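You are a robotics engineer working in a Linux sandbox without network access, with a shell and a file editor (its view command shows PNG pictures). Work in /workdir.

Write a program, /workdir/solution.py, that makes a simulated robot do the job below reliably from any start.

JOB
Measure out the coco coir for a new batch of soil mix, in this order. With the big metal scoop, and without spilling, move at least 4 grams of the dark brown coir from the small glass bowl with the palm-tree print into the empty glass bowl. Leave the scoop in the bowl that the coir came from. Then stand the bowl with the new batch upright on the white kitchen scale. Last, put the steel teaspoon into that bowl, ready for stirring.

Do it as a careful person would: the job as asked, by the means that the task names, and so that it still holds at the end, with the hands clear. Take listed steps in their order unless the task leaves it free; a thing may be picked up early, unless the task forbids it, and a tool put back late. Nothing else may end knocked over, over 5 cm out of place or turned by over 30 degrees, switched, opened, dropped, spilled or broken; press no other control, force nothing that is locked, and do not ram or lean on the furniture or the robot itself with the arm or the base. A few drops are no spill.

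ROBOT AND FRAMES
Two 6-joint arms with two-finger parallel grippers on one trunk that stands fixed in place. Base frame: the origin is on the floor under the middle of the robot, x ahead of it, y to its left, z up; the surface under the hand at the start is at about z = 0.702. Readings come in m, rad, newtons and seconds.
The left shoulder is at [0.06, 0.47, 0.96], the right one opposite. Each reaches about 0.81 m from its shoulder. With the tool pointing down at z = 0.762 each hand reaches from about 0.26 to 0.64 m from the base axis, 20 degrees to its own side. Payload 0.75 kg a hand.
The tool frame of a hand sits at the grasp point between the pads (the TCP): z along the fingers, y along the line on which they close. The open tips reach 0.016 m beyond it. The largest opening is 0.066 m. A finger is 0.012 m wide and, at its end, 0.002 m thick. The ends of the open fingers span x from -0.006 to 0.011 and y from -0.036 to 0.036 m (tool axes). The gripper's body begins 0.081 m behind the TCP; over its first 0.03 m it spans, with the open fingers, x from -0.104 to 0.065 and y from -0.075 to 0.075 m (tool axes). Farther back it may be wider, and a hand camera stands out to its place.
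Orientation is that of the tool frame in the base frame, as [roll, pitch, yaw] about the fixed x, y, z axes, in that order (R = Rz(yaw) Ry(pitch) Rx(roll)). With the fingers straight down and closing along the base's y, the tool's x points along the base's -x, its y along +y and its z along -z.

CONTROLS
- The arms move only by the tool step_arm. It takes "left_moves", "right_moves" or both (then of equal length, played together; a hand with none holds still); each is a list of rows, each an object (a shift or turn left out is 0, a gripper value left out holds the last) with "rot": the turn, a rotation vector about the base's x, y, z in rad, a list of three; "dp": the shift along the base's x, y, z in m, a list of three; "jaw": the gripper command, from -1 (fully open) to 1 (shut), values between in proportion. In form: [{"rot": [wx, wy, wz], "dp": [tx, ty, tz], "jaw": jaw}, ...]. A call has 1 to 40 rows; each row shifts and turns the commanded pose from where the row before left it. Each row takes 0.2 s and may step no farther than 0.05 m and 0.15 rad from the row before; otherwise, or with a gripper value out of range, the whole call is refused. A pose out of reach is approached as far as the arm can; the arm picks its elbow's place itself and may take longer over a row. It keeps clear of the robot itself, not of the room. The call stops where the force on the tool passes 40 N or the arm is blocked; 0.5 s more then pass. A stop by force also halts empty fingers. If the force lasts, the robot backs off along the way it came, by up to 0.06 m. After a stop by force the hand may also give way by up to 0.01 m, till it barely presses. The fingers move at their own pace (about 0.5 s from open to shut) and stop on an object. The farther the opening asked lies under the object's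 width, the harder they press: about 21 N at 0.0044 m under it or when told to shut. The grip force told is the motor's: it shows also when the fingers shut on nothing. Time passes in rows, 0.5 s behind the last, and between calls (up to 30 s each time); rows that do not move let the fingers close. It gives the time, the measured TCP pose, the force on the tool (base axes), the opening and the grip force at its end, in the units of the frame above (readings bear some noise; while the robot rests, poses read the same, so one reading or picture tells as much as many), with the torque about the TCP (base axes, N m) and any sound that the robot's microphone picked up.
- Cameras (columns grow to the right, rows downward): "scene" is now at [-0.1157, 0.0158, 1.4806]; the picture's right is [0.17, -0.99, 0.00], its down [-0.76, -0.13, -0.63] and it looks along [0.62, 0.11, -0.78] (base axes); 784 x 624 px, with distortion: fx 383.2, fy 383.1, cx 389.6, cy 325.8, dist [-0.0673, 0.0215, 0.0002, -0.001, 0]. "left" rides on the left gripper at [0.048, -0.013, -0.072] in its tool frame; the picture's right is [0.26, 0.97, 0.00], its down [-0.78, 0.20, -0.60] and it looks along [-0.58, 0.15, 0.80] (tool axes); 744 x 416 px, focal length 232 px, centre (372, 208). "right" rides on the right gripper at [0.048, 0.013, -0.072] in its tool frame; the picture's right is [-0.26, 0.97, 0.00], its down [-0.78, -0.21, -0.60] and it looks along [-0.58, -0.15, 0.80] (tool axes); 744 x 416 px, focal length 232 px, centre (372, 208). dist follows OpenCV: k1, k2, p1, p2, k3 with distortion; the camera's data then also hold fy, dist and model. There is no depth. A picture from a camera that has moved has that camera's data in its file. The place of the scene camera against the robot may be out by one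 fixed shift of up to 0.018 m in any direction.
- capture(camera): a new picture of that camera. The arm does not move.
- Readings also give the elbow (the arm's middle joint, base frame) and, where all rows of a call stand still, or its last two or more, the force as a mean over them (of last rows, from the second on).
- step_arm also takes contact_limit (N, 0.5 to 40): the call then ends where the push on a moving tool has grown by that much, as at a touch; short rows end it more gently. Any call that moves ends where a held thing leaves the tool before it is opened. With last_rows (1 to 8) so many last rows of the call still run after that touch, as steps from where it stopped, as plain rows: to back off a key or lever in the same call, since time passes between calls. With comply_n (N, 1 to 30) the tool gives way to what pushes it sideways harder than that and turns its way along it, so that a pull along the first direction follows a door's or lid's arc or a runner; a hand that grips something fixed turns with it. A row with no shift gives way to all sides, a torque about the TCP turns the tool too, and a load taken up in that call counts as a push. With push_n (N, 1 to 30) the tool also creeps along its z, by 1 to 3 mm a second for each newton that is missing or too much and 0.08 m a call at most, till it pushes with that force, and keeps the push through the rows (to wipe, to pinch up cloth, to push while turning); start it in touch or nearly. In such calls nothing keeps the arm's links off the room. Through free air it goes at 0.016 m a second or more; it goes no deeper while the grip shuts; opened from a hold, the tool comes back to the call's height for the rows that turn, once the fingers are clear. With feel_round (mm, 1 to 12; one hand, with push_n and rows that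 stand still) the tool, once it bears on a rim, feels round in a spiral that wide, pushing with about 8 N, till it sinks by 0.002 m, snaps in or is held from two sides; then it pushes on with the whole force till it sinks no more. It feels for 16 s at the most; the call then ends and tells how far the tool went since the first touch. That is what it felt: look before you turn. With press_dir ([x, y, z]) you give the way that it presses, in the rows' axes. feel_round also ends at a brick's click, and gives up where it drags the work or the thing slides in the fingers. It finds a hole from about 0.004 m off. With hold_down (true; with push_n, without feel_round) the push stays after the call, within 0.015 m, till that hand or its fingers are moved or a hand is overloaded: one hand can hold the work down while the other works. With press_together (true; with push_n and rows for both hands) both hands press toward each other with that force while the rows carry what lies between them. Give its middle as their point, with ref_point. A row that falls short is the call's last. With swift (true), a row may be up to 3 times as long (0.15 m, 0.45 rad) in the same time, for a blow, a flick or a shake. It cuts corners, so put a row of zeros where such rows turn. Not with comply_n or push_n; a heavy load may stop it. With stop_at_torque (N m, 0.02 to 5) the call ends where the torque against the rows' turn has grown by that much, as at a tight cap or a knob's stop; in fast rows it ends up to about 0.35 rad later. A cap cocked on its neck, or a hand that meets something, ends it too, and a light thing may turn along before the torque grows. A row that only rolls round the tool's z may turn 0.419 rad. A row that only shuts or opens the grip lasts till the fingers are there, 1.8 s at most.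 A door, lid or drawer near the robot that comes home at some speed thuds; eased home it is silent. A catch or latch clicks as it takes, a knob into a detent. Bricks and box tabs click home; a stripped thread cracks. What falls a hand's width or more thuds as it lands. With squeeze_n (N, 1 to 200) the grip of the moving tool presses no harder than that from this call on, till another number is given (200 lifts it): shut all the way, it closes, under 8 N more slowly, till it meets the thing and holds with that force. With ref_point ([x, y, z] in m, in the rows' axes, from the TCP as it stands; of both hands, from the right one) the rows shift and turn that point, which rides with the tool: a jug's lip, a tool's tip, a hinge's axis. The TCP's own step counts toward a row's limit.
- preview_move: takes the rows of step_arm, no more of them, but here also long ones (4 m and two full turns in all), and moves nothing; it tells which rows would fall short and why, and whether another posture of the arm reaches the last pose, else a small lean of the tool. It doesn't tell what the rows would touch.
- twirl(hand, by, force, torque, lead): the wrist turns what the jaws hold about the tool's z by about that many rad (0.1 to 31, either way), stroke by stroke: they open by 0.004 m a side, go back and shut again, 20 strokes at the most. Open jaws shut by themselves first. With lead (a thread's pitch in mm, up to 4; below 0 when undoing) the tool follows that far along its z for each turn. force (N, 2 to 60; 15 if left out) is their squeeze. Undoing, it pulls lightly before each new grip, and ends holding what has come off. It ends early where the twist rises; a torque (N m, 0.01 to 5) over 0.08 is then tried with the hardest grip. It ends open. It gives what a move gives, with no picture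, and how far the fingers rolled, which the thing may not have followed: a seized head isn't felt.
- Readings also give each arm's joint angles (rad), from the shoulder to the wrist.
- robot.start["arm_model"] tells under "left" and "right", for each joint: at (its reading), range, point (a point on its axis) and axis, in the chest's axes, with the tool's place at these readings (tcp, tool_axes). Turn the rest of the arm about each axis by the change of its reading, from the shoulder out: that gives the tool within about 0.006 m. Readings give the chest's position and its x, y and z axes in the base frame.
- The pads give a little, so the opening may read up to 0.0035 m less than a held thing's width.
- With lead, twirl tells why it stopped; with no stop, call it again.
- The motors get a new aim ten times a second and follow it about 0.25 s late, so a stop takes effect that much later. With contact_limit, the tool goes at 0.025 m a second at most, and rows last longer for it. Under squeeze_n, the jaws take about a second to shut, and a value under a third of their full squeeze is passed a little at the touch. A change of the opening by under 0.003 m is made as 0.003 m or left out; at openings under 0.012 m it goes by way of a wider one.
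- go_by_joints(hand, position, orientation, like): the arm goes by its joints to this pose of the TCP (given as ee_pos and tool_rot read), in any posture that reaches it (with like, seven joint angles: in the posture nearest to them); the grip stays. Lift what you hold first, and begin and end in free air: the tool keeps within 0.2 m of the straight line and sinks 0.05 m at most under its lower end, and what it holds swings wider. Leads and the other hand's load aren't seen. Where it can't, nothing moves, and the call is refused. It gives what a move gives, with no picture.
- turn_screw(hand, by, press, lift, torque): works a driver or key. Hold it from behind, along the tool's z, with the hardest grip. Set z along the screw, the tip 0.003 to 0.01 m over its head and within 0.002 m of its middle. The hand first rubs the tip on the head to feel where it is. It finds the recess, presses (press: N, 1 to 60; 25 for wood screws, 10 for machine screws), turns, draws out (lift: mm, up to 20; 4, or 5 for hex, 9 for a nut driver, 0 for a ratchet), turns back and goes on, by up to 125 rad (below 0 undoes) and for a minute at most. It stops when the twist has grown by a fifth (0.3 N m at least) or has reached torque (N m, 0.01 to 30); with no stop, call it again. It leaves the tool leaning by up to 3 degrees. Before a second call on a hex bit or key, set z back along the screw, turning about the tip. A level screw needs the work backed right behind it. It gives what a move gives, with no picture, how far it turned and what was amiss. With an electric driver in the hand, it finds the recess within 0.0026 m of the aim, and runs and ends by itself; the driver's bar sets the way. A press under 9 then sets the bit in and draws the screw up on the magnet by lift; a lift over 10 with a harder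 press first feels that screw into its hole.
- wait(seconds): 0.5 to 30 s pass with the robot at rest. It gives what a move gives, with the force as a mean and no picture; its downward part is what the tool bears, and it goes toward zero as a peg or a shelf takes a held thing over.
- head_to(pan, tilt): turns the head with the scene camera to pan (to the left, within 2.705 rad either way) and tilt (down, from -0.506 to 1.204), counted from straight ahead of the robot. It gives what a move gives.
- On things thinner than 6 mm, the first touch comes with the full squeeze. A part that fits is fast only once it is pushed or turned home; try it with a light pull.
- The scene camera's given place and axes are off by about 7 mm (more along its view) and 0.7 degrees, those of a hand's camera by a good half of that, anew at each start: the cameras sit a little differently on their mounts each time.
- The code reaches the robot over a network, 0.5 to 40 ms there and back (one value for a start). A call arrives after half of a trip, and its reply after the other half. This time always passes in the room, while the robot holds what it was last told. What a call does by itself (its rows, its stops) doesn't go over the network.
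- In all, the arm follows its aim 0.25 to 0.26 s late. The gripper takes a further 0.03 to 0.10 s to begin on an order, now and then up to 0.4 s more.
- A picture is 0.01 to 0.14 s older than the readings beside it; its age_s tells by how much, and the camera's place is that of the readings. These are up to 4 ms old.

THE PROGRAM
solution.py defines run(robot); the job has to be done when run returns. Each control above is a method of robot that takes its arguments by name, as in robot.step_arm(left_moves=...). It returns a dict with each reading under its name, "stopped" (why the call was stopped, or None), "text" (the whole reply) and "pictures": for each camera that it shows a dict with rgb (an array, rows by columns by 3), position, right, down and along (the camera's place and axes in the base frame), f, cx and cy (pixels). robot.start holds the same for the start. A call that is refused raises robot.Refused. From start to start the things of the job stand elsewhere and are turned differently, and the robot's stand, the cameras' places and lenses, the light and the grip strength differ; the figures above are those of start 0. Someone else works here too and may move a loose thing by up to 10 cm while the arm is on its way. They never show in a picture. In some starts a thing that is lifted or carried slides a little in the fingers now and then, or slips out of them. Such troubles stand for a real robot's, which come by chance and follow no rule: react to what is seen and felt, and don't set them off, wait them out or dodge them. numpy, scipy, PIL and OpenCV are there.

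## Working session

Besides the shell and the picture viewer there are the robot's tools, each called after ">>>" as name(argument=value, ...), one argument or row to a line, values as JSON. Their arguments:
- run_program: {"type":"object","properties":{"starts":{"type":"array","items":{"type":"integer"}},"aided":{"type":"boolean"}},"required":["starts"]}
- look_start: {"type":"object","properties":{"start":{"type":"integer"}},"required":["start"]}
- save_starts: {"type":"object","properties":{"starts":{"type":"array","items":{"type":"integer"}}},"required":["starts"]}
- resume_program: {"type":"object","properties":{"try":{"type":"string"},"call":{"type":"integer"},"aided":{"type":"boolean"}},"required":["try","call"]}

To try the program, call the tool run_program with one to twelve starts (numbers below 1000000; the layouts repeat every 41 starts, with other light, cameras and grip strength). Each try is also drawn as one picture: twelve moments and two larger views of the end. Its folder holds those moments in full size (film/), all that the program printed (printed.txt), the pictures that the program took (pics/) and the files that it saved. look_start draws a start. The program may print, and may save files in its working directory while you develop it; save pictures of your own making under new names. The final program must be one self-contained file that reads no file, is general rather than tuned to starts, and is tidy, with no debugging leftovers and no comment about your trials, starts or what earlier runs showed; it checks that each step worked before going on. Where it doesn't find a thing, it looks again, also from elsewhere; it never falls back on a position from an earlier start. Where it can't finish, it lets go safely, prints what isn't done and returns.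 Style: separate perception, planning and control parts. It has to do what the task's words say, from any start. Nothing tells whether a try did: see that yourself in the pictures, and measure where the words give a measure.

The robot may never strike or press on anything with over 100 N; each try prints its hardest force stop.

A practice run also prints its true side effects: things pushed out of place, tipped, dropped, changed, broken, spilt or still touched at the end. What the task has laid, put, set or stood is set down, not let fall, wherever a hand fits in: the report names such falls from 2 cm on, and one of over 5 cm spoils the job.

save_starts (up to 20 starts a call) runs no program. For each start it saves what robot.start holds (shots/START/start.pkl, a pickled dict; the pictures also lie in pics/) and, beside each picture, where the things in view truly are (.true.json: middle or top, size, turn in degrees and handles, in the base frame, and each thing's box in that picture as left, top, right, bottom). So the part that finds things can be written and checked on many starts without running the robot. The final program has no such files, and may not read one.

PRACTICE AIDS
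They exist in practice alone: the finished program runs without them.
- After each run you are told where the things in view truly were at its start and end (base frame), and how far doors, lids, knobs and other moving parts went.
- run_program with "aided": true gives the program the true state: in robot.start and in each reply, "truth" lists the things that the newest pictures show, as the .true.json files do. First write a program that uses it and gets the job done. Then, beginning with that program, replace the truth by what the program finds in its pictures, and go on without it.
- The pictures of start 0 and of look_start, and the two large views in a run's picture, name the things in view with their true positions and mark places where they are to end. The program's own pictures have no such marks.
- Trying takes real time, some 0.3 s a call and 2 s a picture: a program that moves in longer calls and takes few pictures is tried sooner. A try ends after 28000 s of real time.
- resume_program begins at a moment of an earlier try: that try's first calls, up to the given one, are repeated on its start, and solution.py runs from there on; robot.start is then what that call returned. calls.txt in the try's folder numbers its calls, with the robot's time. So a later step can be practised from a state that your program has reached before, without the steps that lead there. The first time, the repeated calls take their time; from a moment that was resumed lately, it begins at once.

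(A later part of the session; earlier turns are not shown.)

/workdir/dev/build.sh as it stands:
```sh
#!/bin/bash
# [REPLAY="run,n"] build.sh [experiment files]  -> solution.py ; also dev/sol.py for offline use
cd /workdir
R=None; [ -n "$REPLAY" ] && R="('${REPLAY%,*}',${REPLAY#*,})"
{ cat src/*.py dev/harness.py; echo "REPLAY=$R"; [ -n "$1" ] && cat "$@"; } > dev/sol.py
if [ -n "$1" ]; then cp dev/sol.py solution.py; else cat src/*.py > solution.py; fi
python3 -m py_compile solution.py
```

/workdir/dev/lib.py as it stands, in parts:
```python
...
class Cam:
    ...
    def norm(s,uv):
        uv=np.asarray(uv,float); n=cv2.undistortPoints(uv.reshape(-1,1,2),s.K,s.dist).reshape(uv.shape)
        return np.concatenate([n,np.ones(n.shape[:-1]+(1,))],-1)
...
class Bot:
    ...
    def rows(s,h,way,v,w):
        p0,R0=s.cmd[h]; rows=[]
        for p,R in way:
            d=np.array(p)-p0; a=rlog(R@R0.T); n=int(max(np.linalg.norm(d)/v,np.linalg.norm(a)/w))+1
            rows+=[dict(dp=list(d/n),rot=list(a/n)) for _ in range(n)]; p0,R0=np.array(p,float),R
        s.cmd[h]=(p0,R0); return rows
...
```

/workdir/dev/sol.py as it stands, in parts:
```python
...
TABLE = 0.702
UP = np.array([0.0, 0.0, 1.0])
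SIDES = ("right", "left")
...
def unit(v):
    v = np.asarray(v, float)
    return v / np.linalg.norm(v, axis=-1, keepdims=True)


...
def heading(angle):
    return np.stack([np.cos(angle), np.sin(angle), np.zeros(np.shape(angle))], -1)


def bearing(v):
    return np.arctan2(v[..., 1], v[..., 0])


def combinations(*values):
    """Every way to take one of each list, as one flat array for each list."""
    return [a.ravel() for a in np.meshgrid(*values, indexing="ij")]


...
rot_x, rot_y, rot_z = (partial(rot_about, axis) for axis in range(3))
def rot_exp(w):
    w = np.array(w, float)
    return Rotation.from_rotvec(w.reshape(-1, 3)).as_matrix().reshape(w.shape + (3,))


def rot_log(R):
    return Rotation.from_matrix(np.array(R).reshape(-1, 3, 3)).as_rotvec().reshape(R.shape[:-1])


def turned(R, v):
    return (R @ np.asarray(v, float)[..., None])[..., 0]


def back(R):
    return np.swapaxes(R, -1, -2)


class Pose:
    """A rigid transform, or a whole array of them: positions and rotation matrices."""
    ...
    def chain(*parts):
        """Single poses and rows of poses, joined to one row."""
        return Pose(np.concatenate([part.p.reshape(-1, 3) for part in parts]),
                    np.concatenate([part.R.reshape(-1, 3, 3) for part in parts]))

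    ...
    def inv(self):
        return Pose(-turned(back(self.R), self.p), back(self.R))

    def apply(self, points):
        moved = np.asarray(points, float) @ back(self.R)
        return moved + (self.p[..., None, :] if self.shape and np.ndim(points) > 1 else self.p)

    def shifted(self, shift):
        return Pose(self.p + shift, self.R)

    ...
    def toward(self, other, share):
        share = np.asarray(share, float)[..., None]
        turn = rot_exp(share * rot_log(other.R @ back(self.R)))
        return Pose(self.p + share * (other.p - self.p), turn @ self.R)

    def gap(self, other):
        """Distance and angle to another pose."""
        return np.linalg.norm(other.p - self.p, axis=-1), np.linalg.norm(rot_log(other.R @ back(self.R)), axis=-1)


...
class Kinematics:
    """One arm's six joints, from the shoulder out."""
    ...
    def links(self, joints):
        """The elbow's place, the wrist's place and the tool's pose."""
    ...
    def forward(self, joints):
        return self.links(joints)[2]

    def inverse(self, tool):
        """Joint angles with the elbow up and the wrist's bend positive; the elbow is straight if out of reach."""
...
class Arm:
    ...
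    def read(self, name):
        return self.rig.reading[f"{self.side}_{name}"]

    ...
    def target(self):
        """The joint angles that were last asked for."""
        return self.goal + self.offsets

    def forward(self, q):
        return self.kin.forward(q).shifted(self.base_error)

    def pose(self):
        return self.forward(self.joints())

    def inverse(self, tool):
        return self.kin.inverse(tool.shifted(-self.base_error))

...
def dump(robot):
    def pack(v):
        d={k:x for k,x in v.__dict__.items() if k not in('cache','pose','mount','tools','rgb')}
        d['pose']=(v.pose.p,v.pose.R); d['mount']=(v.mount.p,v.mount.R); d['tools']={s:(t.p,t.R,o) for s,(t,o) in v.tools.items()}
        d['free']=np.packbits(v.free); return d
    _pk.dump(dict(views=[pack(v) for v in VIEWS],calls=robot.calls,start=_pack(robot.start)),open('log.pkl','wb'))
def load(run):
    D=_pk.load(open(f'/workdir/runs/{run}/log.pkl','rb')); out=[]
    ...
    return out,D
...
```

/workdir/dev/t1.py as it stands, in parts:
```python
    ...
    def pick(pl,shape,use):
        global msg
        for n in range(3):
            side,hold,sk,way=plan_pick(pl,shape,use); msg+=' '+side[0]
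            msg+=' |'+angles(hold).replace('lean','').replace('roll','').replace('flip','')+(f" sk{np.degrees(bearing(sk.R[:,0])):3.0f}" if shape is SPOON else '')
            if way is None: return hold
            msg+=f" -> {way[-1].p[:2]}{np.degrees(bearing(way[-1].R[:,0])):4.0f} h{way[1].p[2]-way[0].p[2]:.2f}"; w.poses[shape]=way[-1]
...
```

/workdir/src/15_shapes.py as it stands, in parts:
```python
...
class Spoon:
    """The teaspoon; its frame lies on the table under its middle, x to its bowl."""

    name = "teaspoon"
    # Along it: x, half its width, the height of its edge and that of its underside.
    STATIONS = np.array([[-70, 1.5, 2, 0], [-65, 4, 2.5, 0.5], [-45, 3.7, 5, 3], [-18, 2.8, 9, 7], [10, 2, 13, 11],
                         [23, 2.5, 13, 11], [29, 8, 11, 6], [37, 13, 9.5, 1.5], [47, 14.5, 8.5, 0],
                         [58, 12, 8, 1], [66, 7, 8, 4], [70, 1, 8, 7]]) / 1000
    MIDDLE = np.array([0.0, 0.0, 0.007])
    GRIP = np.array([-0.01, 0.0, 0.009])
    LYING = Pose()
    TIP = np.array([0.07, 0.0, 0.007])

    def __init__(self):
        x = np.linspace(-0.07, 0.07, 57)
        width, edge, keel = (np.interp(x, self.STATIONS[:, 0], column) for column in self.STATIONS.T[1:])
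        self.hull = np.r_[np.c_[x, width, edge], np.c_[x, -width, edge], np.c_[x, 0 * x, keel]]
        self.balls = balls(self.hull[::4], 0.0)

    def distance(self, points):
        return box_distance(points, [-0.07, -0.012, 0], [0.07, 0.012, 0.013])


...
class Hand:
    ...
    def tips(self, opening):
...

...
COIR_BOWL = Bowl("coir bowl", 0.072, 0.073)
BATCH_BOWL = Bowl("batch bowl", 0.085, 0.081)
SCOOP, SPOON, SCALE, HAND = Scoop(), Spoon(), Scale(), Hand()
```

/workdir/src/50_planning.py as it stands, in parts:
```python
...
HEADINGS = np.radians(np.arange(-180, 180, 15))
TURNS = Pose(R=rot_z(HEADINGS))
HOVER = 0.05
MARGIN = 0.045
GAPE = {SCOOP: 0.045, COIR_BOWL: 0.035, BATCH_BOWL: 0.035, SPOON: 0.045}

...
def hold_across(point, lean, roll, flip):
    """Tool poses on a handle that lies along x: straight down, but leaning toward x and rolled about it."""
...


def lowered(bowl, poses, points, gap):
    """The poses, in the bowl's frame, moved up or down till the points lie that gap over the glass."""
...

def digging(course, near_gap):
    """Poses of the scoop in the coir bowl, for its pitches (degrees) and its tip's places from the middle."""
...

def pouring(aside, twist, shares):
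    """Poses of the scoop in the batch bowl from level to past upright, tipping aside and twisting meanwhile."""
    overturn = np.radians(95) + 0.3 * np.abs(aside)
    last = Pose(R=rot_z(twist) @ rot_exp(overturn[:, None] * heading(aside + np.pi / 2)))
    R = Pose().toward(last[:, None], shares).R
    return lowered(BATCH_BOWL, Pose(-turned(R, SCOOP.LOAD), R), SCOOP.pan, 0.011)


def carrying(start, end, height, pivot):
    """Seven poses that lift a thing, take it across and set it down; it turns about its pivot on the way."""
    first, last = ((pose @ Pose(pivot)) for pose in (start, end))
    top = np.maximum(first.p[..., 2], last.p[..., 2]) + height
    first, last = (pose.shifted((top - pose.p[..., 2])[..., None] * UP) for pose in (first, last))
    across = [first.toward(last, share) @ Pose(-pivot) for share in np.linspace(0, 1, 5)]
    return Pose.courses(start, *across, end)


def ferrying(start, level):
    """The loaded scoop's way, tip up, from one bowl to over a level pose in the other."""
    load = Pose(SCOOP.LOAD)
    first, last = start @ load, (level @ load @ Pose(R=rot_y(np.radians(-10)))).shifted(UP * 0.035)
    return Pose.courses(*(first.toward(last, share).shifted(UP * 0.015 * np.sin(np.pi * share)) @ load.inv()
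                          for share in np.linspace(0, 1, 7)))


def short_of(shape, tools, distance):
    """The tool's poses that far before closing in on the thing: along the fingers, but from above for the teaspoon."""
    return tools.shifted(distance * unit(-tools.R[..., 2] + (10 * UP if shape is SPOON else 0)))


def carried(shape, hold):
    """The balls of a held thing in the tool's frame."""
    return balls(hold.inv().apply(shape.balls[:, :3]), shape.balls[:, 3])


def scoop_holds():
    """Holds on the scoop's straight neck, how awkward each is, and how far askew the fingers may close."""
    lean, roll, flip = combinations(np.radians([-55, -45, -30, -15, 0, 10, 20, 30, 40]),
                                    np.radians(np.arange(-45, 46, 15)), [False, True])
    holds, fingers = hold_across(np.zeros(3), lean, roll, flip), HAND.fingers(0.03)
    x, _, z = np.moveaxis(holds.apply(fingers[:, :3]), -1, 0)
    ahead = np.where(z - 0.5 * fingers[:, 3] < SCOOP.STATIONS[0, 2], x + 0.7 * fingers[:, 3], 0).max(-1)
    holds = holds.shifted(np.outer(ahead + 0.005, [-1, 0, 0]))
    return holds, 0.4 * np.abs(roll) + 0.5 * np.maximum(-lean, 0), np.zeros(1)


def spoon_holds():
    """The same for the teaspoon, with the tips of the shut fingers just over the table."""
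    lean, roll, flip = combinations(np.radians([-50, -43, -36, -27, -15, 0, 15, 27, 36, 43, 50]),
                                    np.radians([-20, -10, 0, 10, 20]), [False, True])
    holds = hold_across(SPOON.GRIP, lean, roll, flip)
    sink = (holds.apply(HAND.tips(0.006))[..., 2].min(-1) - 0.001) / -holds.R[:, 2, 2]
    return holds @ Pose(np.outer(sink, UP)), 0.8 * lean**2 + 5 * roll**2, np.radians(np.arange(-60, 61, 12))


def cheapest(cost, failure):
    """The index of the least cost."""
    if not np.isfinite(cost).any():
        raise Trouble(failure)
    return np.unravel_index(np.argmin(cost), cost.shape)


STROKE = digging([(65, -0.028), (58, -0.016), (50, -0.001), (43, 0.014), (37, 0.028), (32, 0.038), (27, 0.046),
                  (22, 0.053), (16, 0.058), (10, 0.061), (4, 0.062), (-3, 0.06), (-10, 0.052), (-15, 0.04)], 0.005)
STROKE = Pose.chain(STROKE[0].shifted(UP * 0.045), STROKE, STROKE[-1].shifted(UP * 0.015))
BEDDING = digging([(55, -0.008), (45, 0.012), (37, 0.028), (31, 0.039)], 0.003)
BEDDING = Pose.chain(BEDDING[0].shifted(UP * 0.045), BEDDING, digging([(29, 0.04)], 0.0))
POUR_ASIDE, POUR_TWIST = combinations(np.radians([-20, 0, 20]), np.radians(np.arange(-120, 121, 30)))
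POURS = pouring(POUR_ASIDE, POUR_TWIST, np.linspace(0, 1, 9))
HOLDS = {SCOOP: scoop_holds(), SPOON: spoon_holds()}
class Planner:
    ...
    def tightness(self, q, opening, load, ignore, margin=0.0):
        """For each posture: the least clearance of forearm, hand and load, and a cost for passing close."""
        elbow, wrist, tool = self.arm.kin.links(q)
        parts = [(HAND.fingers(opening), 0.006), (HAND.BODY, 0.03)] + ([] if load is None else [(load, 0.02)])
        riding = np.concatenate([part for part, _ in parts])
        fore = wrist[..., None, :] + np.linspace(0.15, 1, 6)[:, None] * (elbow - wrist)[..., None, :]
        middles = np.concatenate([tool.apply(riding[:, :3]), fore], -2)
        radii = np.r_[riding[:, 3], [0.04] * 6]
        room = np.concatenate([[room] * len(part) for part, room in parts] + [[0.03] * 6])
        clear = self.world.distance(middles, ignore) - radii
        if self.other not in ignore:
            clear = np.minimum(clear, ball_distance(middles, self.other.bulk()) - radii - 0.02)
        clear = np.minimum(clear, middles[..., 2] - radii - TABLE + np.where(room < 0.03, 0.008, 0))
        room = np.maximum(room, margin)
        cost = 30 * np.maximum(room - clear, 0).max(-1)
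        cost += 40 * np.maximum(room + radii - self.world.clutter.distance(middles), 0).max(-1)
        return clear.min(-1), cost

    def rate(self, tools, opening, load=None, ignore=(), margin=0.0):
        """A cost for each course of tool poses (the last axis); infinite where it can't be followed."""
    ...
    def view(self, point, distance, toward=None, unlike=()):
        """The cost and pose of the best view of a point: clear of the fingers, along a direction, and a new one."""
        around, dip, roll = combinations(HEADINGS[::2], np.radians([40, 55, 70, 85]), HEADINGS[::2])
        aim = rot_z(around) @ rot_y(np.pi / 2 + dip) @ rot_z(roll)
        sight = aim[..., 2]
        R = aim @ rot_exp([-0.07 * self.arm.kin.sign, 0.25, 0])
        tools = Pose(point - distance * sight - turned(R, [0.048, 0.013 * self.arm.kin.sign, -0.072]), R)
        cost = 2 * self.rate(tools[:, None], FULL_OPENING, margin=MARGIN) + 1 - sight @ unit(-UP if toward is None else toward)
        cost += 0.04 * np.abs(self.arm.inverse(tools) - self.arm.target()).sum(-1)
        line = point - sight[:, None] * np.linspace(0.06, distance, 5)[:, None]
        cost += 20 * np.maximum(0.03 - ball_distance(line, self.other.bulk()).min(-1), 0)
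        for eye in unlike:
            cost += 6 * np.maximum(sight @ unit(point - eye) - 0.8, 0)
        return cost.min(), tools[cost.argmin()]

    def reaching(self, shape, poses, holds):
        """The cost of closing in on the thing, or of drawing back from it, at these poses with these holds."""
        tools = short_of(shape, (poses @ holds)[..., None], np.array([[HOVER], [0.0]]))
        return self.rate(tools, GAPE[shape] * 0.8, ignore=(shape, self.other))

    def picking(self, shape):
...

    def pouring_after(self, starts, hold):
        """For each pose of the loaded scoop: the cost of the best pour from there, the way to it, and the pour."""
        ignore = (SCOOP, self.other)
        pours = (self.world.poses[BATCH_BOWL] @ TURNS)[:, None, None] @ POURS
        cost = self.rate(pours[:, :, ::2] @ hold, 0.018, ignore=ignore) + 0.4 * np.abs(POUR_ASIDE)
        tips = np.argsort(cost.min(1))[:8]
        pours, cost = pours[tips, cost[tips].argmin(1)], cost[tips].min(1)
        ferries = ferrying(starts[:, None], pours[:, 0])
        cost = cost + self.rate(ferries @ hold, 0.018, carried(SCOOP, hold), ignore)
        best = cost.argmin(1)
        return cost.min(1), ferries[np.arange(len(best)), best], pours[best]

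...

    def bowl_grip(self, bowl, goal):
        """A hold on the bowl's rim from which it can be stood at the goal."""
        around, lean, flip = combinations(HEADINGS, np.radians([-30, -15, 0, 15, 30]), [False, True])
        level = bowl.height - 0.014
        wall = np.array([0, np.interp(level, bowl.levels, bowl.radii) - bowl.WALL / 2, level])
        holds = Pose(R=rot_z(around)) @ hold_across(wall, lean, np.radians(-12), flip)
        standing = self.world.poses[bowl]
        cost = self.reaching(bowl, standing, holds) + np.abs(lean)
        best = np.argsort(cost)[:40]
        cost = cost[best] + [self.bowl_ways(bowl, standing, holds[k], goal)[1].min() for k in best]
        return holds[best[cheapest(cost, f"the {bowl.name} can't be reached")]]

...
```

View /workdir/view/m1.png

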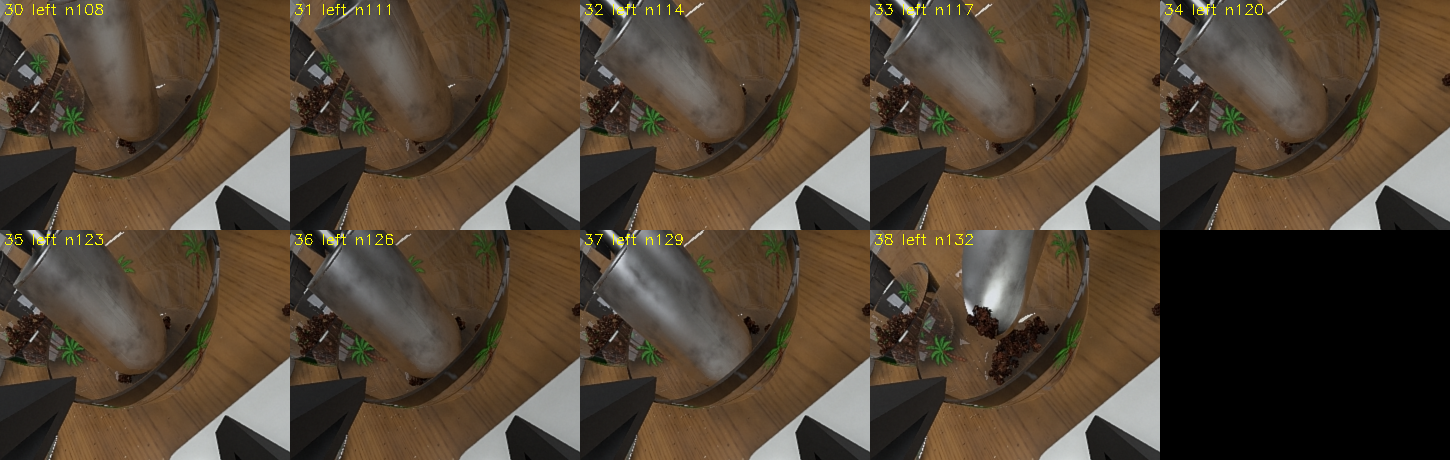

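```bash
cd /workdir && export OMP_NUM_THREADS=1 OPENBLAS_NUM_THREADS=1; cat > dev/fr.py <<'E'
import sys,pickle; sys.path.insert(0,'/workdir/dev')
from sol import *
def rp(r,s): return Pose(r[s+'_ee_pos'],Rotation.from_euler('xyz',r[s+'_tool_rot']).as_matrix())
out=[]
for run in sys.argv[1:]:
    D=pickle.load(open(f'/workdir/runs/{run}/log.pkl','rb'))
    for s in SIDES:
        kin=Kinematics(s,D['start']); aim=rp(D['start'],s); qc=kin.inverse(aim); rows=[]; last=qc
        for name,kw,r in D['calls']:
            if name!='step_arm' or s+'_moves' not in kw: continue
            if r['stopped']: break
            path=[qc]
            for row in kw[s+'_moves']:
                aim=Pose(aim.p+row.get('dp',0),rot_exp(row.get('rot',[0,0,0]))@aim.R); path.append(kin.inverse(aim))
            path=np.array(path); qc=path[-1]; q=kin.inverse(rp(r,s)); move=path[-1]-path[max(len(path)-4,0)]
            rows.append(np.r_[qc,q,move,r[s+'_opening'],len(path)-1,q-last,np.array(r[s+'_joint angles'])[[0,1,3,4,5,6]]]); last=q
        A=np.array(rows); qc,q,mv=A[:,:6],A[:,6:12],A[:,12:18]; e=qc-q; free=A[:,18]>0.03
        msg=f'{run[4:]:8s}{s[0]} n{free.sum():3d}'
        el,wr,T=kin.links(q); rad=lambda p:np.linalg.norm((p-kin.shoulder)[:,:2],axis=1)
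        G=[0*q[:,0],rad(wr),rad(wr)-rad(el),0*q[:,0],np.sin(q[:,1]+q[:,2]+q[:,4]),0*q[:,0]]
        for j in range(6):
            m=free&(np.abs(mv[:,j])>0.05); X=np.c_[np.sign(mv[m,j]),np.ones(m.sum())] if j not in(1,2) else np.c_[np.sign(mv[m,j]),np.sign(mv[m,j])*(G[j][m]-0.3),np.ones(m.sum()),G[j][m]-0.3]
            c=np.linalg.lstsq(X,e[m,j],rcond=None)[0]; msg+=' |'+' '.join(f'{x*1000:.0f}' for x in c)+f' ±{np.std(e[m,j]-X@c)*1000:.1f}'
        print(msg); out.append(A)
pickle.dump(out,open('/tmp/fr.pkl','wb'))
E
python3 dev/fr.py 013_start8 013_start0 015_start16 015_start22 015_start34 014_start0; python3 - <<'E'
import pickle,numpy as np
np.set_printoptions(suppress=True,precision=0,linewidth=200)
A=pickle.load(open('/tmp/fr.pkl','rb'))[7]
for r in A[-14:]: print(int(r[19]),'err',(r[:6]-r[6:12])*1000,'cmd move',r[12:18]*1000,'moved',r[20:26]*1000)
E
```

```text
start8  r n 32 |4 3 ±7.6 |21 16 1 -80 ±6.3 |6 -369 15 459 ±13.8 |14 -3 ±19.3 |8 -12 ±17.4 |6 -5 ±19.7
start8  l n 57 |-3 11 ±7.9 |24 -10 6 -44 ±10.9 |22 -102 -1 107 ±19.8 |11 -9 ±18.7 |0 -12 ±20.7 |1 4 ±18.8
start0  r n 37 |-1 10 ±7.1 |8 107 -10 13 ±10.3 |16 -109 11 223 ±16.7 |-0 -7 ±12.8 |4 -18 ±22.0 |3 7 ±13.4
start0  l n 28 |-2 10 ±6.0 |17 101 -6 -56 ±5.4 |18 -410 18 530 ±7.6 |11 -9 ±8.1 |-1 -11 ±17.8 |-2 6 ±9.6
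start16 r n 47 |-0 10 ±6.8 |22 28 2 -88 ±7.2 |18 -10 7 83 ±9.4 |11 -13 ±15.8 |3 -16 ±15.5 |2 12 ±15.3
start16 l n 60 |1 3 ±6.2 |15 28 -2 -20 ±7.0 |12 -181 2 125 ±12.8 |15 -8 ±21.5 |0 -9 ±19.8 |-7 4 ±21.4
start22 r n 30 |1 8 ±8.4 |30 21 2 -100 ±11.4 |19 -347 20 420 ±15.3 |5 -9 ±12.6 |2 -24 ±20.2 |-1 10 ±18.9
start22 l n 51 |1 5 ±5.5 |17 56 -4 -29 ±7.7 |17 -50 -2 70 ±15.7 |13 -7 ±11.4 |1 -3 ±17.9 |-5 3 ±11.4
start34 r n 32 |4 8 ±8.9 |21 32 5 -52 ±10.9 |21 47 3 50 ±17.1 |17 -1 ±24.6 |5 -16 ±23.0 |12 -3 ±17.0
start34 l n 10 |5 4 ±5.5 |7 105 -15 -17 ±2.0 |17 38 8 38 ±3.4 |6 -9 ±9.0 |8 -13 ±17.7 |1 4 ±5.6
start0  r n108 |0 10 ±7.0 |11 71 -4 15 ±6.0 |11 -107 6 186 ±14.2 |2 -1 ±21.1 |5 -17 ±15.0 |2 1 ±18.2
start0  l n 10 |2 10 ±7.3 |7 128 -15 -32 ±1.4 |22 59 14 59 ±2.8 |6 -11 ±6.0 |6 -24 ±18.0 |2 9 ±6.9
2 err [ 10. -25.  -8. -14. -11.  17.] cmd move [0. 0. 0. 0. 0. 0.] moved [ 1. -4. -1. -5.  1.  1.]
6 err [ 13. -30.  -4. -21.  -8.  14.] cmd move [ 220.  -86.  -63. -144.  198.   65.] moved [ 295. -213. -153. -198.  425.  121.]
12 err [ 10.  13.  12. -22.  -9.  20.] cmd move [ 175.   56.   20. -157.   24.  -34.] moved [ 707.  214.   81. -629.   98. -145.]
10 err [  6. -17.   8. -17. -19.  22.] cmd move [-104.  -93.  102.  145.  -98.   11.] moved [-345. -314.  340.  484. -326.   49.]
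9 err [  8.   1.  12. -44. -46.  42.] cmd move [ -30.  197. -242.  -89. -169. -300.] moved [ -91.  608. -748. -248. -481. -928.]
21 err [  3. -25. -21.   9.  18.  -7.] cmd move [ 13.  -3.  23. -48. -14. 350.] moved [ 103.  -30.  215. -391. -160. 2510.]
12 err [ -5.  20. -50.  24.  21. -21.] cmd move [ -25.   86. -142.   72.   58.  175.] moved [ -97.  332. -552.  282.  240.  713.]
2 err [ -5.  18. -48.  26.  20. -26.] cmd move [0. 0. 0. 0. 0. 0.] moved [ 0.  1. -1. -2.  1.  5.]
1 err [ -6.  19. -47.  27.  18. -25.] cmd move [-10.   2. -15.  36.   5. -29.] moved [ -9.   1. -15.  35.   7. -30.]
3 err [ -5.  27. -64.  23.  21. -25.] cmd move [ -1.  53. -18. -21. -43.  27.] moved [ -2.  45.  -1. -16. -47.  28.]
1 err [ -6.  31. -63.  34.  34. -36.] cmd move [ -1.   8.  -2.  12.  19. -18.] moved [-0.  5. -3.  1.  6. -7.]
1 err [ -6.  28. -64.  28.  31. -34.] cmd move [ -1.   4.   0.   7.   7. -12.] moved [ -0.   8.   1.  14.  10. -14.]
1 err [ -6.  -8. -60.  26.  18. -32.] cmd move [ -0. -35.   0. -11. -13.   0.] moved [ 0.  0. -4. -9.  1. -1.]
4 err [ -9.  42. -68.  31.  20. -26.] cmd move [ -1.  44. -23.  -8. -19.  16.] moved [  2.  42. -21. -16. -28.  18.]
```

```bash
cd /workdir && export OMP_NUM_THREADS=1 OPENBLAS_NUM_THREADS=1; python3 - <<'E'
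import sys,pickle; sys.path.insert(0,'/workdir/dev')
from sol import *
np.set_printoptions(suppress=True,precision=0,linewidth=200)
S=pickle.load(open('shots/0/start.pkl','rb')); ALL=pickle.load(open('/tmp/fr.pkl','rb'))
kin=Kinematics('left',S); A=ALL[7]
for r in A[-12:]:
    C,M=kin.forward(r[:6]),kin.forward(r[6:12]); C0=kin.forward(r[:6]-r[12:18])
    print(int(r[19]),'dp',(C.p-M.p)*1000,'dr',rot_log(C.R@M.R.T)*1000,'move',(C.p-C0.p)*1000,rot_log(C.R@C0.R.T)*1000,'z',M.R[:,2]*100,'joint reading - ik',(np.abs(r[26:32])-np.abs(r[6:12]))*1000)
# regress joint errors on the full set of joint directions
for i,A in enumerate(ALL[:8]):
    kin=Kinematics(SIDES[i%2],S); m=(A[:,18]>0.03)&(A[:,19]>3)&(A[:,10]>0.5); A=A[m]
    C,M=kin.forward(A[:,:6]),kin.forward(A[:,6:12]); dr=rot_log(C.R@back(M.R)); dp=C.p-M.p
    print(len(A),'dp',dp.mean(0)*1000,dp.std(0)*1000,'dr',dr.mean(0)*1000,dr.std(0)*1000,'in tool',turned(back(M.R),dr).mean(0)*1000,turned(back(M.R),dr).std(0)*1000)
E
```

```text
12 dp [ 0. -0. -5.] dr [ 17. -20. -13.] move [-21. -30.  -6.] [ 165.  -45. -266.] z [ 28.  69. -66.] joint reading - ik [ 1.  3. -1.  1.  1.  1.]
10 dp [ 2. -1.  3.] dr [ -7. -35.   3.] move [-11.  15.  -3.] [-155.   30.  172.] z [-14.  29. -95.] joint reading - ik [ 0.  0. -2.  0.  1. -0.]
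9 dp [ 4. -5.  0.] dr [-10. -44.  -6.] move [ 81. -37. -19.] [  30. -171. -343.] z [ 43.   2. -90.] joint reading - ik [ 1.  2. -2.  3. -0. -2.]
21 dp [ 5. -5. 20.] dr [-19. -23.   7.] move [-4. -2. -2.] [-172.  -34.  237.] z [ 58.   6. -82.] joint reading - ik [ 0.  1. -0. -1. -2.  0.]
12 dp [ 5. -3.  2.] dr [-13.   4.   4.] move [ 14.   1. -13.] [-131.   12.  230.] z [ 46.  11. -88.] joint reading - ik [ 0.  2. -3.  0.  2. -0.]
2 dp [ 5. -3.  2.] dr [-13.   5.   1.] move [0. 0. 0.] [0. 0. 0.] z [ 46.  12. -88.] joint reading - ik [-0.  0. -1. -2.  1. -2.]
1 dp [ 5. -3.  1.] dr [-14.   6.   0.] move [2. 0. 1.] [-18.  16.  -2.] z [ 45.  10. -89.] joint reading - ik [-0.  1.  0. -0. -1. -0.]
3 dp [ 7. -4.  2.] dr [-13.  -2.   1.] move [  4.  -0. -24.] [ -5. -14.   1.] z [ 45.  10. -89.] joint reading - ik [ 0.  3. -5. -2.  2. -3.]
1 dp [ 4. -2. -2.] dr [-6. 18.  1.] move [-4.  3. -6.] [15. 25. -3.] z [ 45.  10. -89.] joint reading - ik [ 0.  1. -1.  0. -1. -2.]
1 dp [ 6. -2.  1.] dr [-6.  9. -2.] move [-2.  1. -3.] [ 7. 13. -5.] z [ 43.  11. -90.] joint reading - ik [ 1.  3. -2.  0.  1. -1.]
1 dp [13. -8. 23.] dr [-33. -27.  -5.] move [ 9. -5. 24.] [-22. -43.  -8.] z [ 44.  11. -89.] joint reading - ik [ 0.  2. -1.  0. -1. -1.]
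4 dp [ 6. -1. -6.] dr [-13.  10.   7.] move [  1.   1. -19.] [-1. -1.  4.] z [ 45.  11. -89.] joint reading - ik [-1.  3. -3. -3.  1. -2.]
24 dp [1. 1. 0.] [3. 3. 5.] dr [ -0. -12.  -1.] [17. 11.  8.] in tool [10. -1.  2.] [14. 15.  8.]
40 dp [ 1. -4. -1.] [3. 3. 5.] dr [  0. -10.  -0.] [19. 13.  7.] in tool [-14.  -3.  -0.] [13. 16.  8.]
23 dp [ 1.  3. -1.] [3. 2. 7.] dr [  5. -16.   3.] [22. 16.  9.] in tool [19.  5. -2.] [17. 18. 10.]
28 dp [ 0. -3. -1.] [4. 3. 4.] dr [ 1. -9. -1.] [18. 10.  7.] in tool [-11.   1.   1.] [16. 11.  8.]
28 dp [ 1.  2. -0.] [3. 3. 5.] dr [  1. -13.   3.] [18. 12.  9.] in tool [12.  3.  1.] [15. 15.  9.]
41 dp [-0. -1. -1.] [3. 3. 5.] dr [-2. -6.  1.] [18. 12.  9.] in tool [-9.  4. -2.] [15. 16.  6.]
22 dp [-1.  1. -2.] [3. 3. 9.] dr [  2. -17.  -3.] [24. 13. 10.] in tool [20.  3.  4.] [16. 18.  9.]
37 dp [ 1. -2.  0.] [4. 3. 5.] dr [-1. -9. -2.] [17. 13.  7.] in tool [-10.   5.   0.] [14. 14.  7.]
```

```bash
cd /workdir && python3 - <<'E'
s=open('src/50_planning.py').read()
a=s.index('def pouring(aside'); b=s.index('def carrying(')
s=s[:a]+'''def pouring(aside, twist, shares):
    """Poses of the scoop over the batch bowl's floor from level to past upright, tipping aside and twisting."""
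    overturn = np.radians(98) + 0.15 * np.abs(aside)
    last = Pose(R=rot_z(twist) @ rot_exp(overturn[:, None] * heading(aside + np.pi / 2)))
    R = Pose().toward(last[:, None], shares).R
    poses = lowered(BATCH_BOWL, Pose(-turned(R, SCOOP.LOAD), R), SCOOP.pan, 0.012)
    return poses.shifted(np.maximum(0.04 - poses.apply(SCOOP.pan)[..., 2].min(-1), 0)[..., None] * UP)


'''+s[b:]
a=s.index('def ferrying('); b=s.index('def short_of(')
s=s[:a]+'''def ferrying(start, end):
    """The scoop's way in a low arc from over one bowl to over another."""
    load = Pose(SCOOP.LOAD)
    return Pose.courses(*((start @ load).toward(end @ load, share).shifted(UP * 0.015 * np.sin(np.pi * share))
                          @ load.inv() for share in np.linspace(0, 1, 7)))


def poised(bowl):
    """The scoop's pose, tip up, with its load over the middle of a bowl."""
    return Pose(UP * (bowl.height + 0.06), rot_y(np.radians(-10))) @ Pose(-SCOOP.LOAD)


def dipping(pose):
    """The scoop's poses from poised over the coir bowl to one in it, with its load over the bowl all the while."""
    load = Pose(SCOOP.LOAD)
    return Pose.chain((poised(COIR_BOWL) @ load).toward((pose @ load).shifted(UP * 0.05), [0, 0.5, 1]) @ load.inv(),
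                      pose.shifted(UP * 0.03))


'''+s[b:]
a=s.index('def short_of('); b=s.index('def carried(')
s=s[:a]+'''def closing_in(shape, tools):
    """Courses of the open hand toward holds: from hovering to as near as the table lets the fingertips come."""
    way = unit(-tools.R[..., 2] + (10 * UP if shape is SPOON else 0))
    lack = TABLE + 0.002 - tools.apply(HAND.tips(GAPE))[..., 2].min(-1)
    short = np.maximum(lack, 0) / np.maximum(way[..., 2], 0.3)
    return Pose.courses(*(tools.shifted(way * (short + more)[..., None]) for more in (HOVER, HOVER / 2, 0)))


'''+s[b:]
a=s.index('def scoop_holds('); b=s.index('def cheapest(')
s=s[:a]+'''def scoop_holds():
    """Holds on the scoop, how awkward each is, and how far askew the fingers may close.

    On the handle's straight neck, close to the pan, it can't droop. A pinch of the pan's wall only serves to move it.
    """
    lean, roll, flip = combinations(np.radians([0, 10, 20, 30, 40]), np.radians([-15, 0, 15, 30]), [False, True])
    neck = hold_across(np.zeros(3), lean, roll, flip)
    neck = neck.shifted(np.outer(neck.apply(HAND.tips(0.0))[..., 0].max(-1) + 0.008 - 0.01 * lean, [-1, 0, 0]))
    x, side, tilt, inward, turn = combinations([0.03, 0.06], [-1, 1], np.radians([-20, 0, 20]),
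                                               np.radians([-5, 10, 25]), [False, True])
    wall = hold_across(np.c_[x, side * 0.036, 0.014 + 0 * x], tilt, -side * inward, turn)
    awkward = np.r_[0.5 * np.abs(roll - 0.1), 0.3 + np.abs(tilt) + 1.5 * np.abs(inward - 0.17)]
    return Pose.chain(neck, wall), awkward, np.zeros(1)


def spoon_holds():
    """The same for the teaspoon, with the tips of the shut fingers just over the table."""
    lean, roll, flip = combinations(np.radians([-50, -43, -36, -27, -15, 0, 15, 27, 36, 43, 50]),
                                    np.radians([-10, -5, 0, 5, 10]), [False, True])
    holds = hold_across(SPOON.GRIP, lean, roll, flip)
    sink = (holds.apply(HAND.tips(0.006))[..., 2].min(-1) - 0.001) / -holds.R[:, 2, 2]
    return holds @ Pose(np.outer(sink, UP)), 0.8 * lean**2 + 12 * roll**2, np.radians(np.arange(-48, 49, 12))


'''+s[b:]
a=s.index('STROKE = digging('); b=s.index('POUR_ASIDE, POUR_TWIST')
s=s[:a]+'''STROKE = digging([(65, -0.028), (58, -0.016), (50, -0.001), (43, 0.014), (37, 0.028), (32, 0.038), (27, 0.046),
                  (21, 0.051), (14, 0.052), (6, 0.05), (-3, 0.045), (-12, 0.037)], 0.005)
STROKE = Pose.chain(dipping(STROKE[0]), STROKE, poised(COIR_BOWL))
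BEDDING = digging([(55, -0.008), (45, 0.012), (37, 0.028), (31, 0.039)], 0.003)
BEDDING = Pose.chain(dipping(BEDDING[0]), BEDDING, digging([(29, 0.04)], 0.0))
'''+s[b:]
s=s.replace("GAPE = {SCOOP: 0.045, COIR_BOWL: 0.035, BATCH_BOWL: 0.035, SPOON: 0.045}","GAPE = 0.036")
s=s.replace("np.where(room < 0.03, 0.008, 0))","np.where(room < 0.03, 0.004, 0))")
s=s.replace('''        tools = short_of(shape, (poses @ holds)[..., None], np.array([[HOVER], [0.0]]))
        return self.rate(tools, GAPE[shape] * 0.8, ignore=(shape, self.other))
''','''        tools = poses @ holds
        courses = closing_in(shape, tools)[..., ::2]
        short = tools.gap(courses[..., -1])[0]
        return self.rate(courses, GAPE, ignore=(shape, self.other)) + np.where(short < 0.007, 50 * short, np.inf)
''')
s=s.replace('''        around, dip, roll = combinations(HEADINGS[::2], np.radians([40, 55, 70, 85]), HEADINGS[::2])
''','''        around, dip, roll, farther = combinations(HEADINGS[::2], np.radians([40, 55, 70, 85]), HEADINGS[::2],
                                                  [0.0, 0.06, 0.14])
''')
s=s.replace("point - distance * sight -","point - (distance + farther)[:, None] * sight -")
s=s.replace("self.arm.target()).sum(-1)\n","self.arm.target()).sum(-1) + 4 * farther\n")
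a=s.index('    def pouring_after(self'); b=s.index('    def bowl_grip(')
s=s[:a]+'''    def ferry(self, starts, ends, hold):
        """The cost of taking the scoop from each pose to each other."""
        return self.rate(ferrying(starts[:, None], ends) @ hold, 0.018, carried(SCOOP, hold), (SCOOP, self.other))

    def pours(self, hold):
        """The best pours into the batch bowl, each beginning poised over it, and their costs."""
        headings = self.world.poses[BATCH_BOWL] @ TURNS
        cost = self.rate(headings[:, None, None] @ POURS[:, ::2] @ hold, 0.018, ignore=(SCOOP, self.other))
        cost += 0.4 * np.abs(POUR_ASIDE)
        best = np.argsort(cost.min(1))[:8]
        return headings[best, None] @ POURS[cost[best].argmin(1)], cost[best].min(1)

    def strokes(self, hold):
        """The best strokes through the coir, and their costs with the pour that follows."""
        strokes = (self.world.poses[COIR_BOWL] @ TURNS)[:, None] @ STROKE
        cost = self.rate(strokes[:, ::2] @ hold, 0.018, ignore=(SCOOP, self.other))
        best = np.argsort(cost)[:4]
        strokes, cost = strokes[best], cost[best]
        if np.isfinite(cost).any():
            pours, pour_cost = self.pours(hold)
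            cost += (self.ferry(strokes[:, -1], pours[:, 0], hold) + pour_cost).min(1)
        return strokes, cost

    def scoop_use(self, holds):
        """What the later work costs with each hold on the scoop."""
        return np.array([self.strokes(holds[k])[1].min() if x < 0 else np.inf for k, x in enumerate(holds.p[:, 0])])

    def beddings(self, hold):
        """Ways to lay the scoop into the coir bowl, and their costs; its handle should be out of the way."""
        ways = (self.world.poses[COIR_BOWL] @ TURNS)[:, None] @ BEDDING
        cost = self.rate(ways @ hold, 0.018, ignore=(SCOOP, self.other)) + self.reaching(SCOOP, ways[:, -1], hold)
        handle = ways[:, -1].apply([-0.09, 0, 0])
        for shape in (BATCH_BOWL, SPOON):
            cost += 6 * np.maximum(0.24 - np.linalg.norm((handle - self.world.poses[shape].p)[:, :2], axis=1), 0)
        return ways, cost

'''+s[b:]
s=s.replace('''    return poses.shifted(np.maximum(0.04 - poses.apply(SCOOP.pan)[..., 2].min(-1), 0)[..., None] * UP)
''','''    poses = poses.shifted(np.maximum(0.04 - poses.apply(SCOOP.pan)[..., 2].min(-1), 0)[..., None] * UP)
    return Pose.courses(poised(BATCH_BOWL), *(poses[:, k] for k in range(8)))
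''').replace("def pouring(aside, twist, shares):","def pouring(aside, twist):").replace("toward(last[:, None], shares).R","toward(last[:, None], np.arange(1, 9) / 8).R").replace("POUR_TWIST, np.linspace(0, 1, 9))","POUR_TWIST)")
open('src/50_planning.py','w').write(s)
s=open('src/15_shapes.py').read()
s=s.replace("GRIP = np.array([-0.01, 0.0, 0.009])","GRIP = np.array([-0.005, 0.0, 0.01])")
open('src/15_shapes.py','w').write(s)
t=open('dev/t1.py').read()
a=t.index("        c,st="); b=t.index("        goal=")
t=t[:a]+'''        st,c=R.strokes(hold); st=st[c.argmin()]; msg+=f" c{c.min():.1f} st{np.degrees(bearing(st[0].R[:,0])):4.0f}"
        ways,c=R.beddings(hold); w.poses[SCOOP]=ways[c.argmin(),-1]; msg+=f" bed {c.min():.1f}"
'''+t[b:]
t=t.replace("msg+=' |'+angles","msg+=(' W' if shape is SCOOP and hold.p[0]>0 else ' |')+angles")
open('dev/t1.py','w').write(t)
E
export OMP_NUM_THREADS=1 OPENBLAS_NUM_THREADS=1; dev/build.sh
(python3 dev/t1.py $(seq 0 20) > /tmp/a.txt 2>&1 &  python3 dev/t1.py $(seq 21 40) > /tmp/b.txt 2>&1; wait); cat /tmp/a.txt /tmp/b.txt | sed 's/\[[^]]*\]//g; s/  */ /g' | cut -c1-150
```

```text
 0 -38 TROUBLE the scoop can't be brought where it is needed 0s
 1 51 r | 0 15 1 -> 135 h0.01 r | 10 0 0 c1.1 st -30 bed 0.4 || spoon r | 27 -5 1 sk-36 -> -15 h0.01 l | 27 0 1 sk-12 3s
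 2 96 r | 0 15 0 -> 135 h0.01 r | 10 0 0 c1.0 st -21 bed 0.3 || spoon l | 15 -5 0 sk 12 3s
 3 56 TROUBLE the scoop can't be brought where it is needed 0s
 4 -93 r | 20 -15 1 c1.3 st -30 bed 0.5 || spoon l | 27 5 1 sk 48 1s
 5 56 r W 0 10 1 -> 120 h0.01 r | 10 0 0 c1.2 st -15 bed 0.4 || spoon l | 36 -5 1 sk-24 2s
 6 -84 r | 0 0 1 -> -60 h0.01 r | 40 -15 1 c2.7 st -15 bed 0.4 || spoon l | 27 0 1 sk 0 1s
 7 -147 TROUBLE the scoop can't be brought where it is needed 0s
 8 99 r | 0 15 0 -> 120 h0.01 r | 10 0 1 c2.0 st -15 bed 0.2 || spoon l | 27 0 1 sk-12 2s
 9 -88 TROUBLE the scoop can't be brought where it is needed 0s
10 94 r | 10 15 0 c2.9 st 75 bed 1.2 || spoon l | 36 0 1 sk 0 1s
11 -67 r | 10 -15 0 c1.1 st -45 bed 0.3 || spoon l | 15 -5 0 sk 12 2s
12 -18 TROUBLE the scoop can't be brought where it is needed 0s
13 -90 r | 10 0 1 c1.5 st -19 bed 0.2 || spoon l | 27 0 1 sk 0 1s
14 -47 r W 0 -10 1 -> -75 h0.01 r | 10 0 0 c0.9 st -30 bed 0.2 || spoon r | -27 0 0 sk 0 -> -75 h0.04 l | 27 0 1 sk 0 3s
15 105 TROUBLE the scoop can't be brought where it is needed 0s
16 20 r W 0 10 1 -> 120 h0.01 r | 10 0 0 c1.2 st -15 bed 0.4 || spoon l | 27 5 1 sk 12 2s
17 -99 r | 10 0 0 c1.2 st -21 bed 0.6 || spoon l | -27 5 0 sk 0 -> -60 h0.10 l | 15 0 0 sk 0 2s
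18 -163 TROUBLE the scoop can't be brought where it is needed 0s
19 -135 r | 10 0 0 c1.2 st -15 bed 0.4 || spoon l | -36 -5 0 sk 12 -> 30 h0.04 l | 15 0 0 sk-12 1s
20 44 r W 0 10 1 -> 120 h0.01 r | 10 0 0 c1.1 st -18 bed 0.5 || spoon l | 15 -5 0 sk 12 2s
21 176 TROUBLE the scoop can't be brought where it is needed 0s
22 -102 TROUBLE the scoop can't be brought where it is needed 0s
23 -113 TROUBLE the scoop can't be brought where it is needed 0s
24 -103 TROUBLE the scoop can't be brought where it is needed 0s
25 101 r | 10 0 0 c1.2 st -15 bed 0.4 || spoon l | -36 0 0 sk 0 -> -165 h0.01 l | 15 0 0 sk 12 2s
26 86 r W 0 10 1 -> 135 h0.01 r | 10 0 0 c0.8 st -24 bed 0.1 || spoon r | -36 0 0 sk-12 -> -75 h0.01 l | 15 0 1 sk 0 3s
27 66 TROUBLE the scoop can't be brought where it is needed 0s
28 -18 r W 0 -10 1 -> -75 h0.01 r | 10 0 0 c1.2 st -15 bed 0.4 || spoon l | -36 10 0 sk-24 -> -150 h0.01 l | 15 0 0 sk 24 4s
29 -81 r W 0 -10 0 -> -75 h0.01 r | 40 -15 1 c2.5 st -30 bed 0.3 || spoon TROUBLE the teaspoon can't be picked up where it lies 2s
30 -55 TROUBLE the scoop can't be brought where it is needed 0s
31 32 TROUBLE the scoop can't be brought where it is needed 0s
32 -19 TROUBLE the scoop can't be brought where it is needed 0s
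33 33 r W 0 -5 1 -> -45 h0.01 r | 40 -15 1 c2.7 st -15 bed 0.4 || spoon l | 15 -5 0 sk 0 2s
34 -38 TROUBLE the scoop can't be brought where it is needed 0s
35 -110 TROUBLE the scoop can't be brought where it is needed 0s
36 9 TROUBLE the scoop can't be brought where it is needed 0s
37 126 r | 10 0 0 c1.1 st -14 bed 0.7 || spoon l | 27 0 1 sk 0 1s
38 -57 r W 0 -10 0 -> -75 h0.01 r | 10 0 0 c1.2 st -15 bed 0.4 || spoon l | -43 -5 0 sk 24 -> 60 h0.01 l | 15 0 0 sk-12 3s
39 0 r W 0 -10 1 -> -75 h0.01 r | 10 0 0 c1.2 st -15 bed 0.4 || spoon l | 27 5 1 sk 48 2s
40 58 r W 0 10 0 -> 135 h0.01 r | 10 0 1 c2.0 st -15 bed 0.2 || spoon l | -27 0 0 sk 0 -> -150 h0.01 l | 15 0 0 sk 12 3s
```

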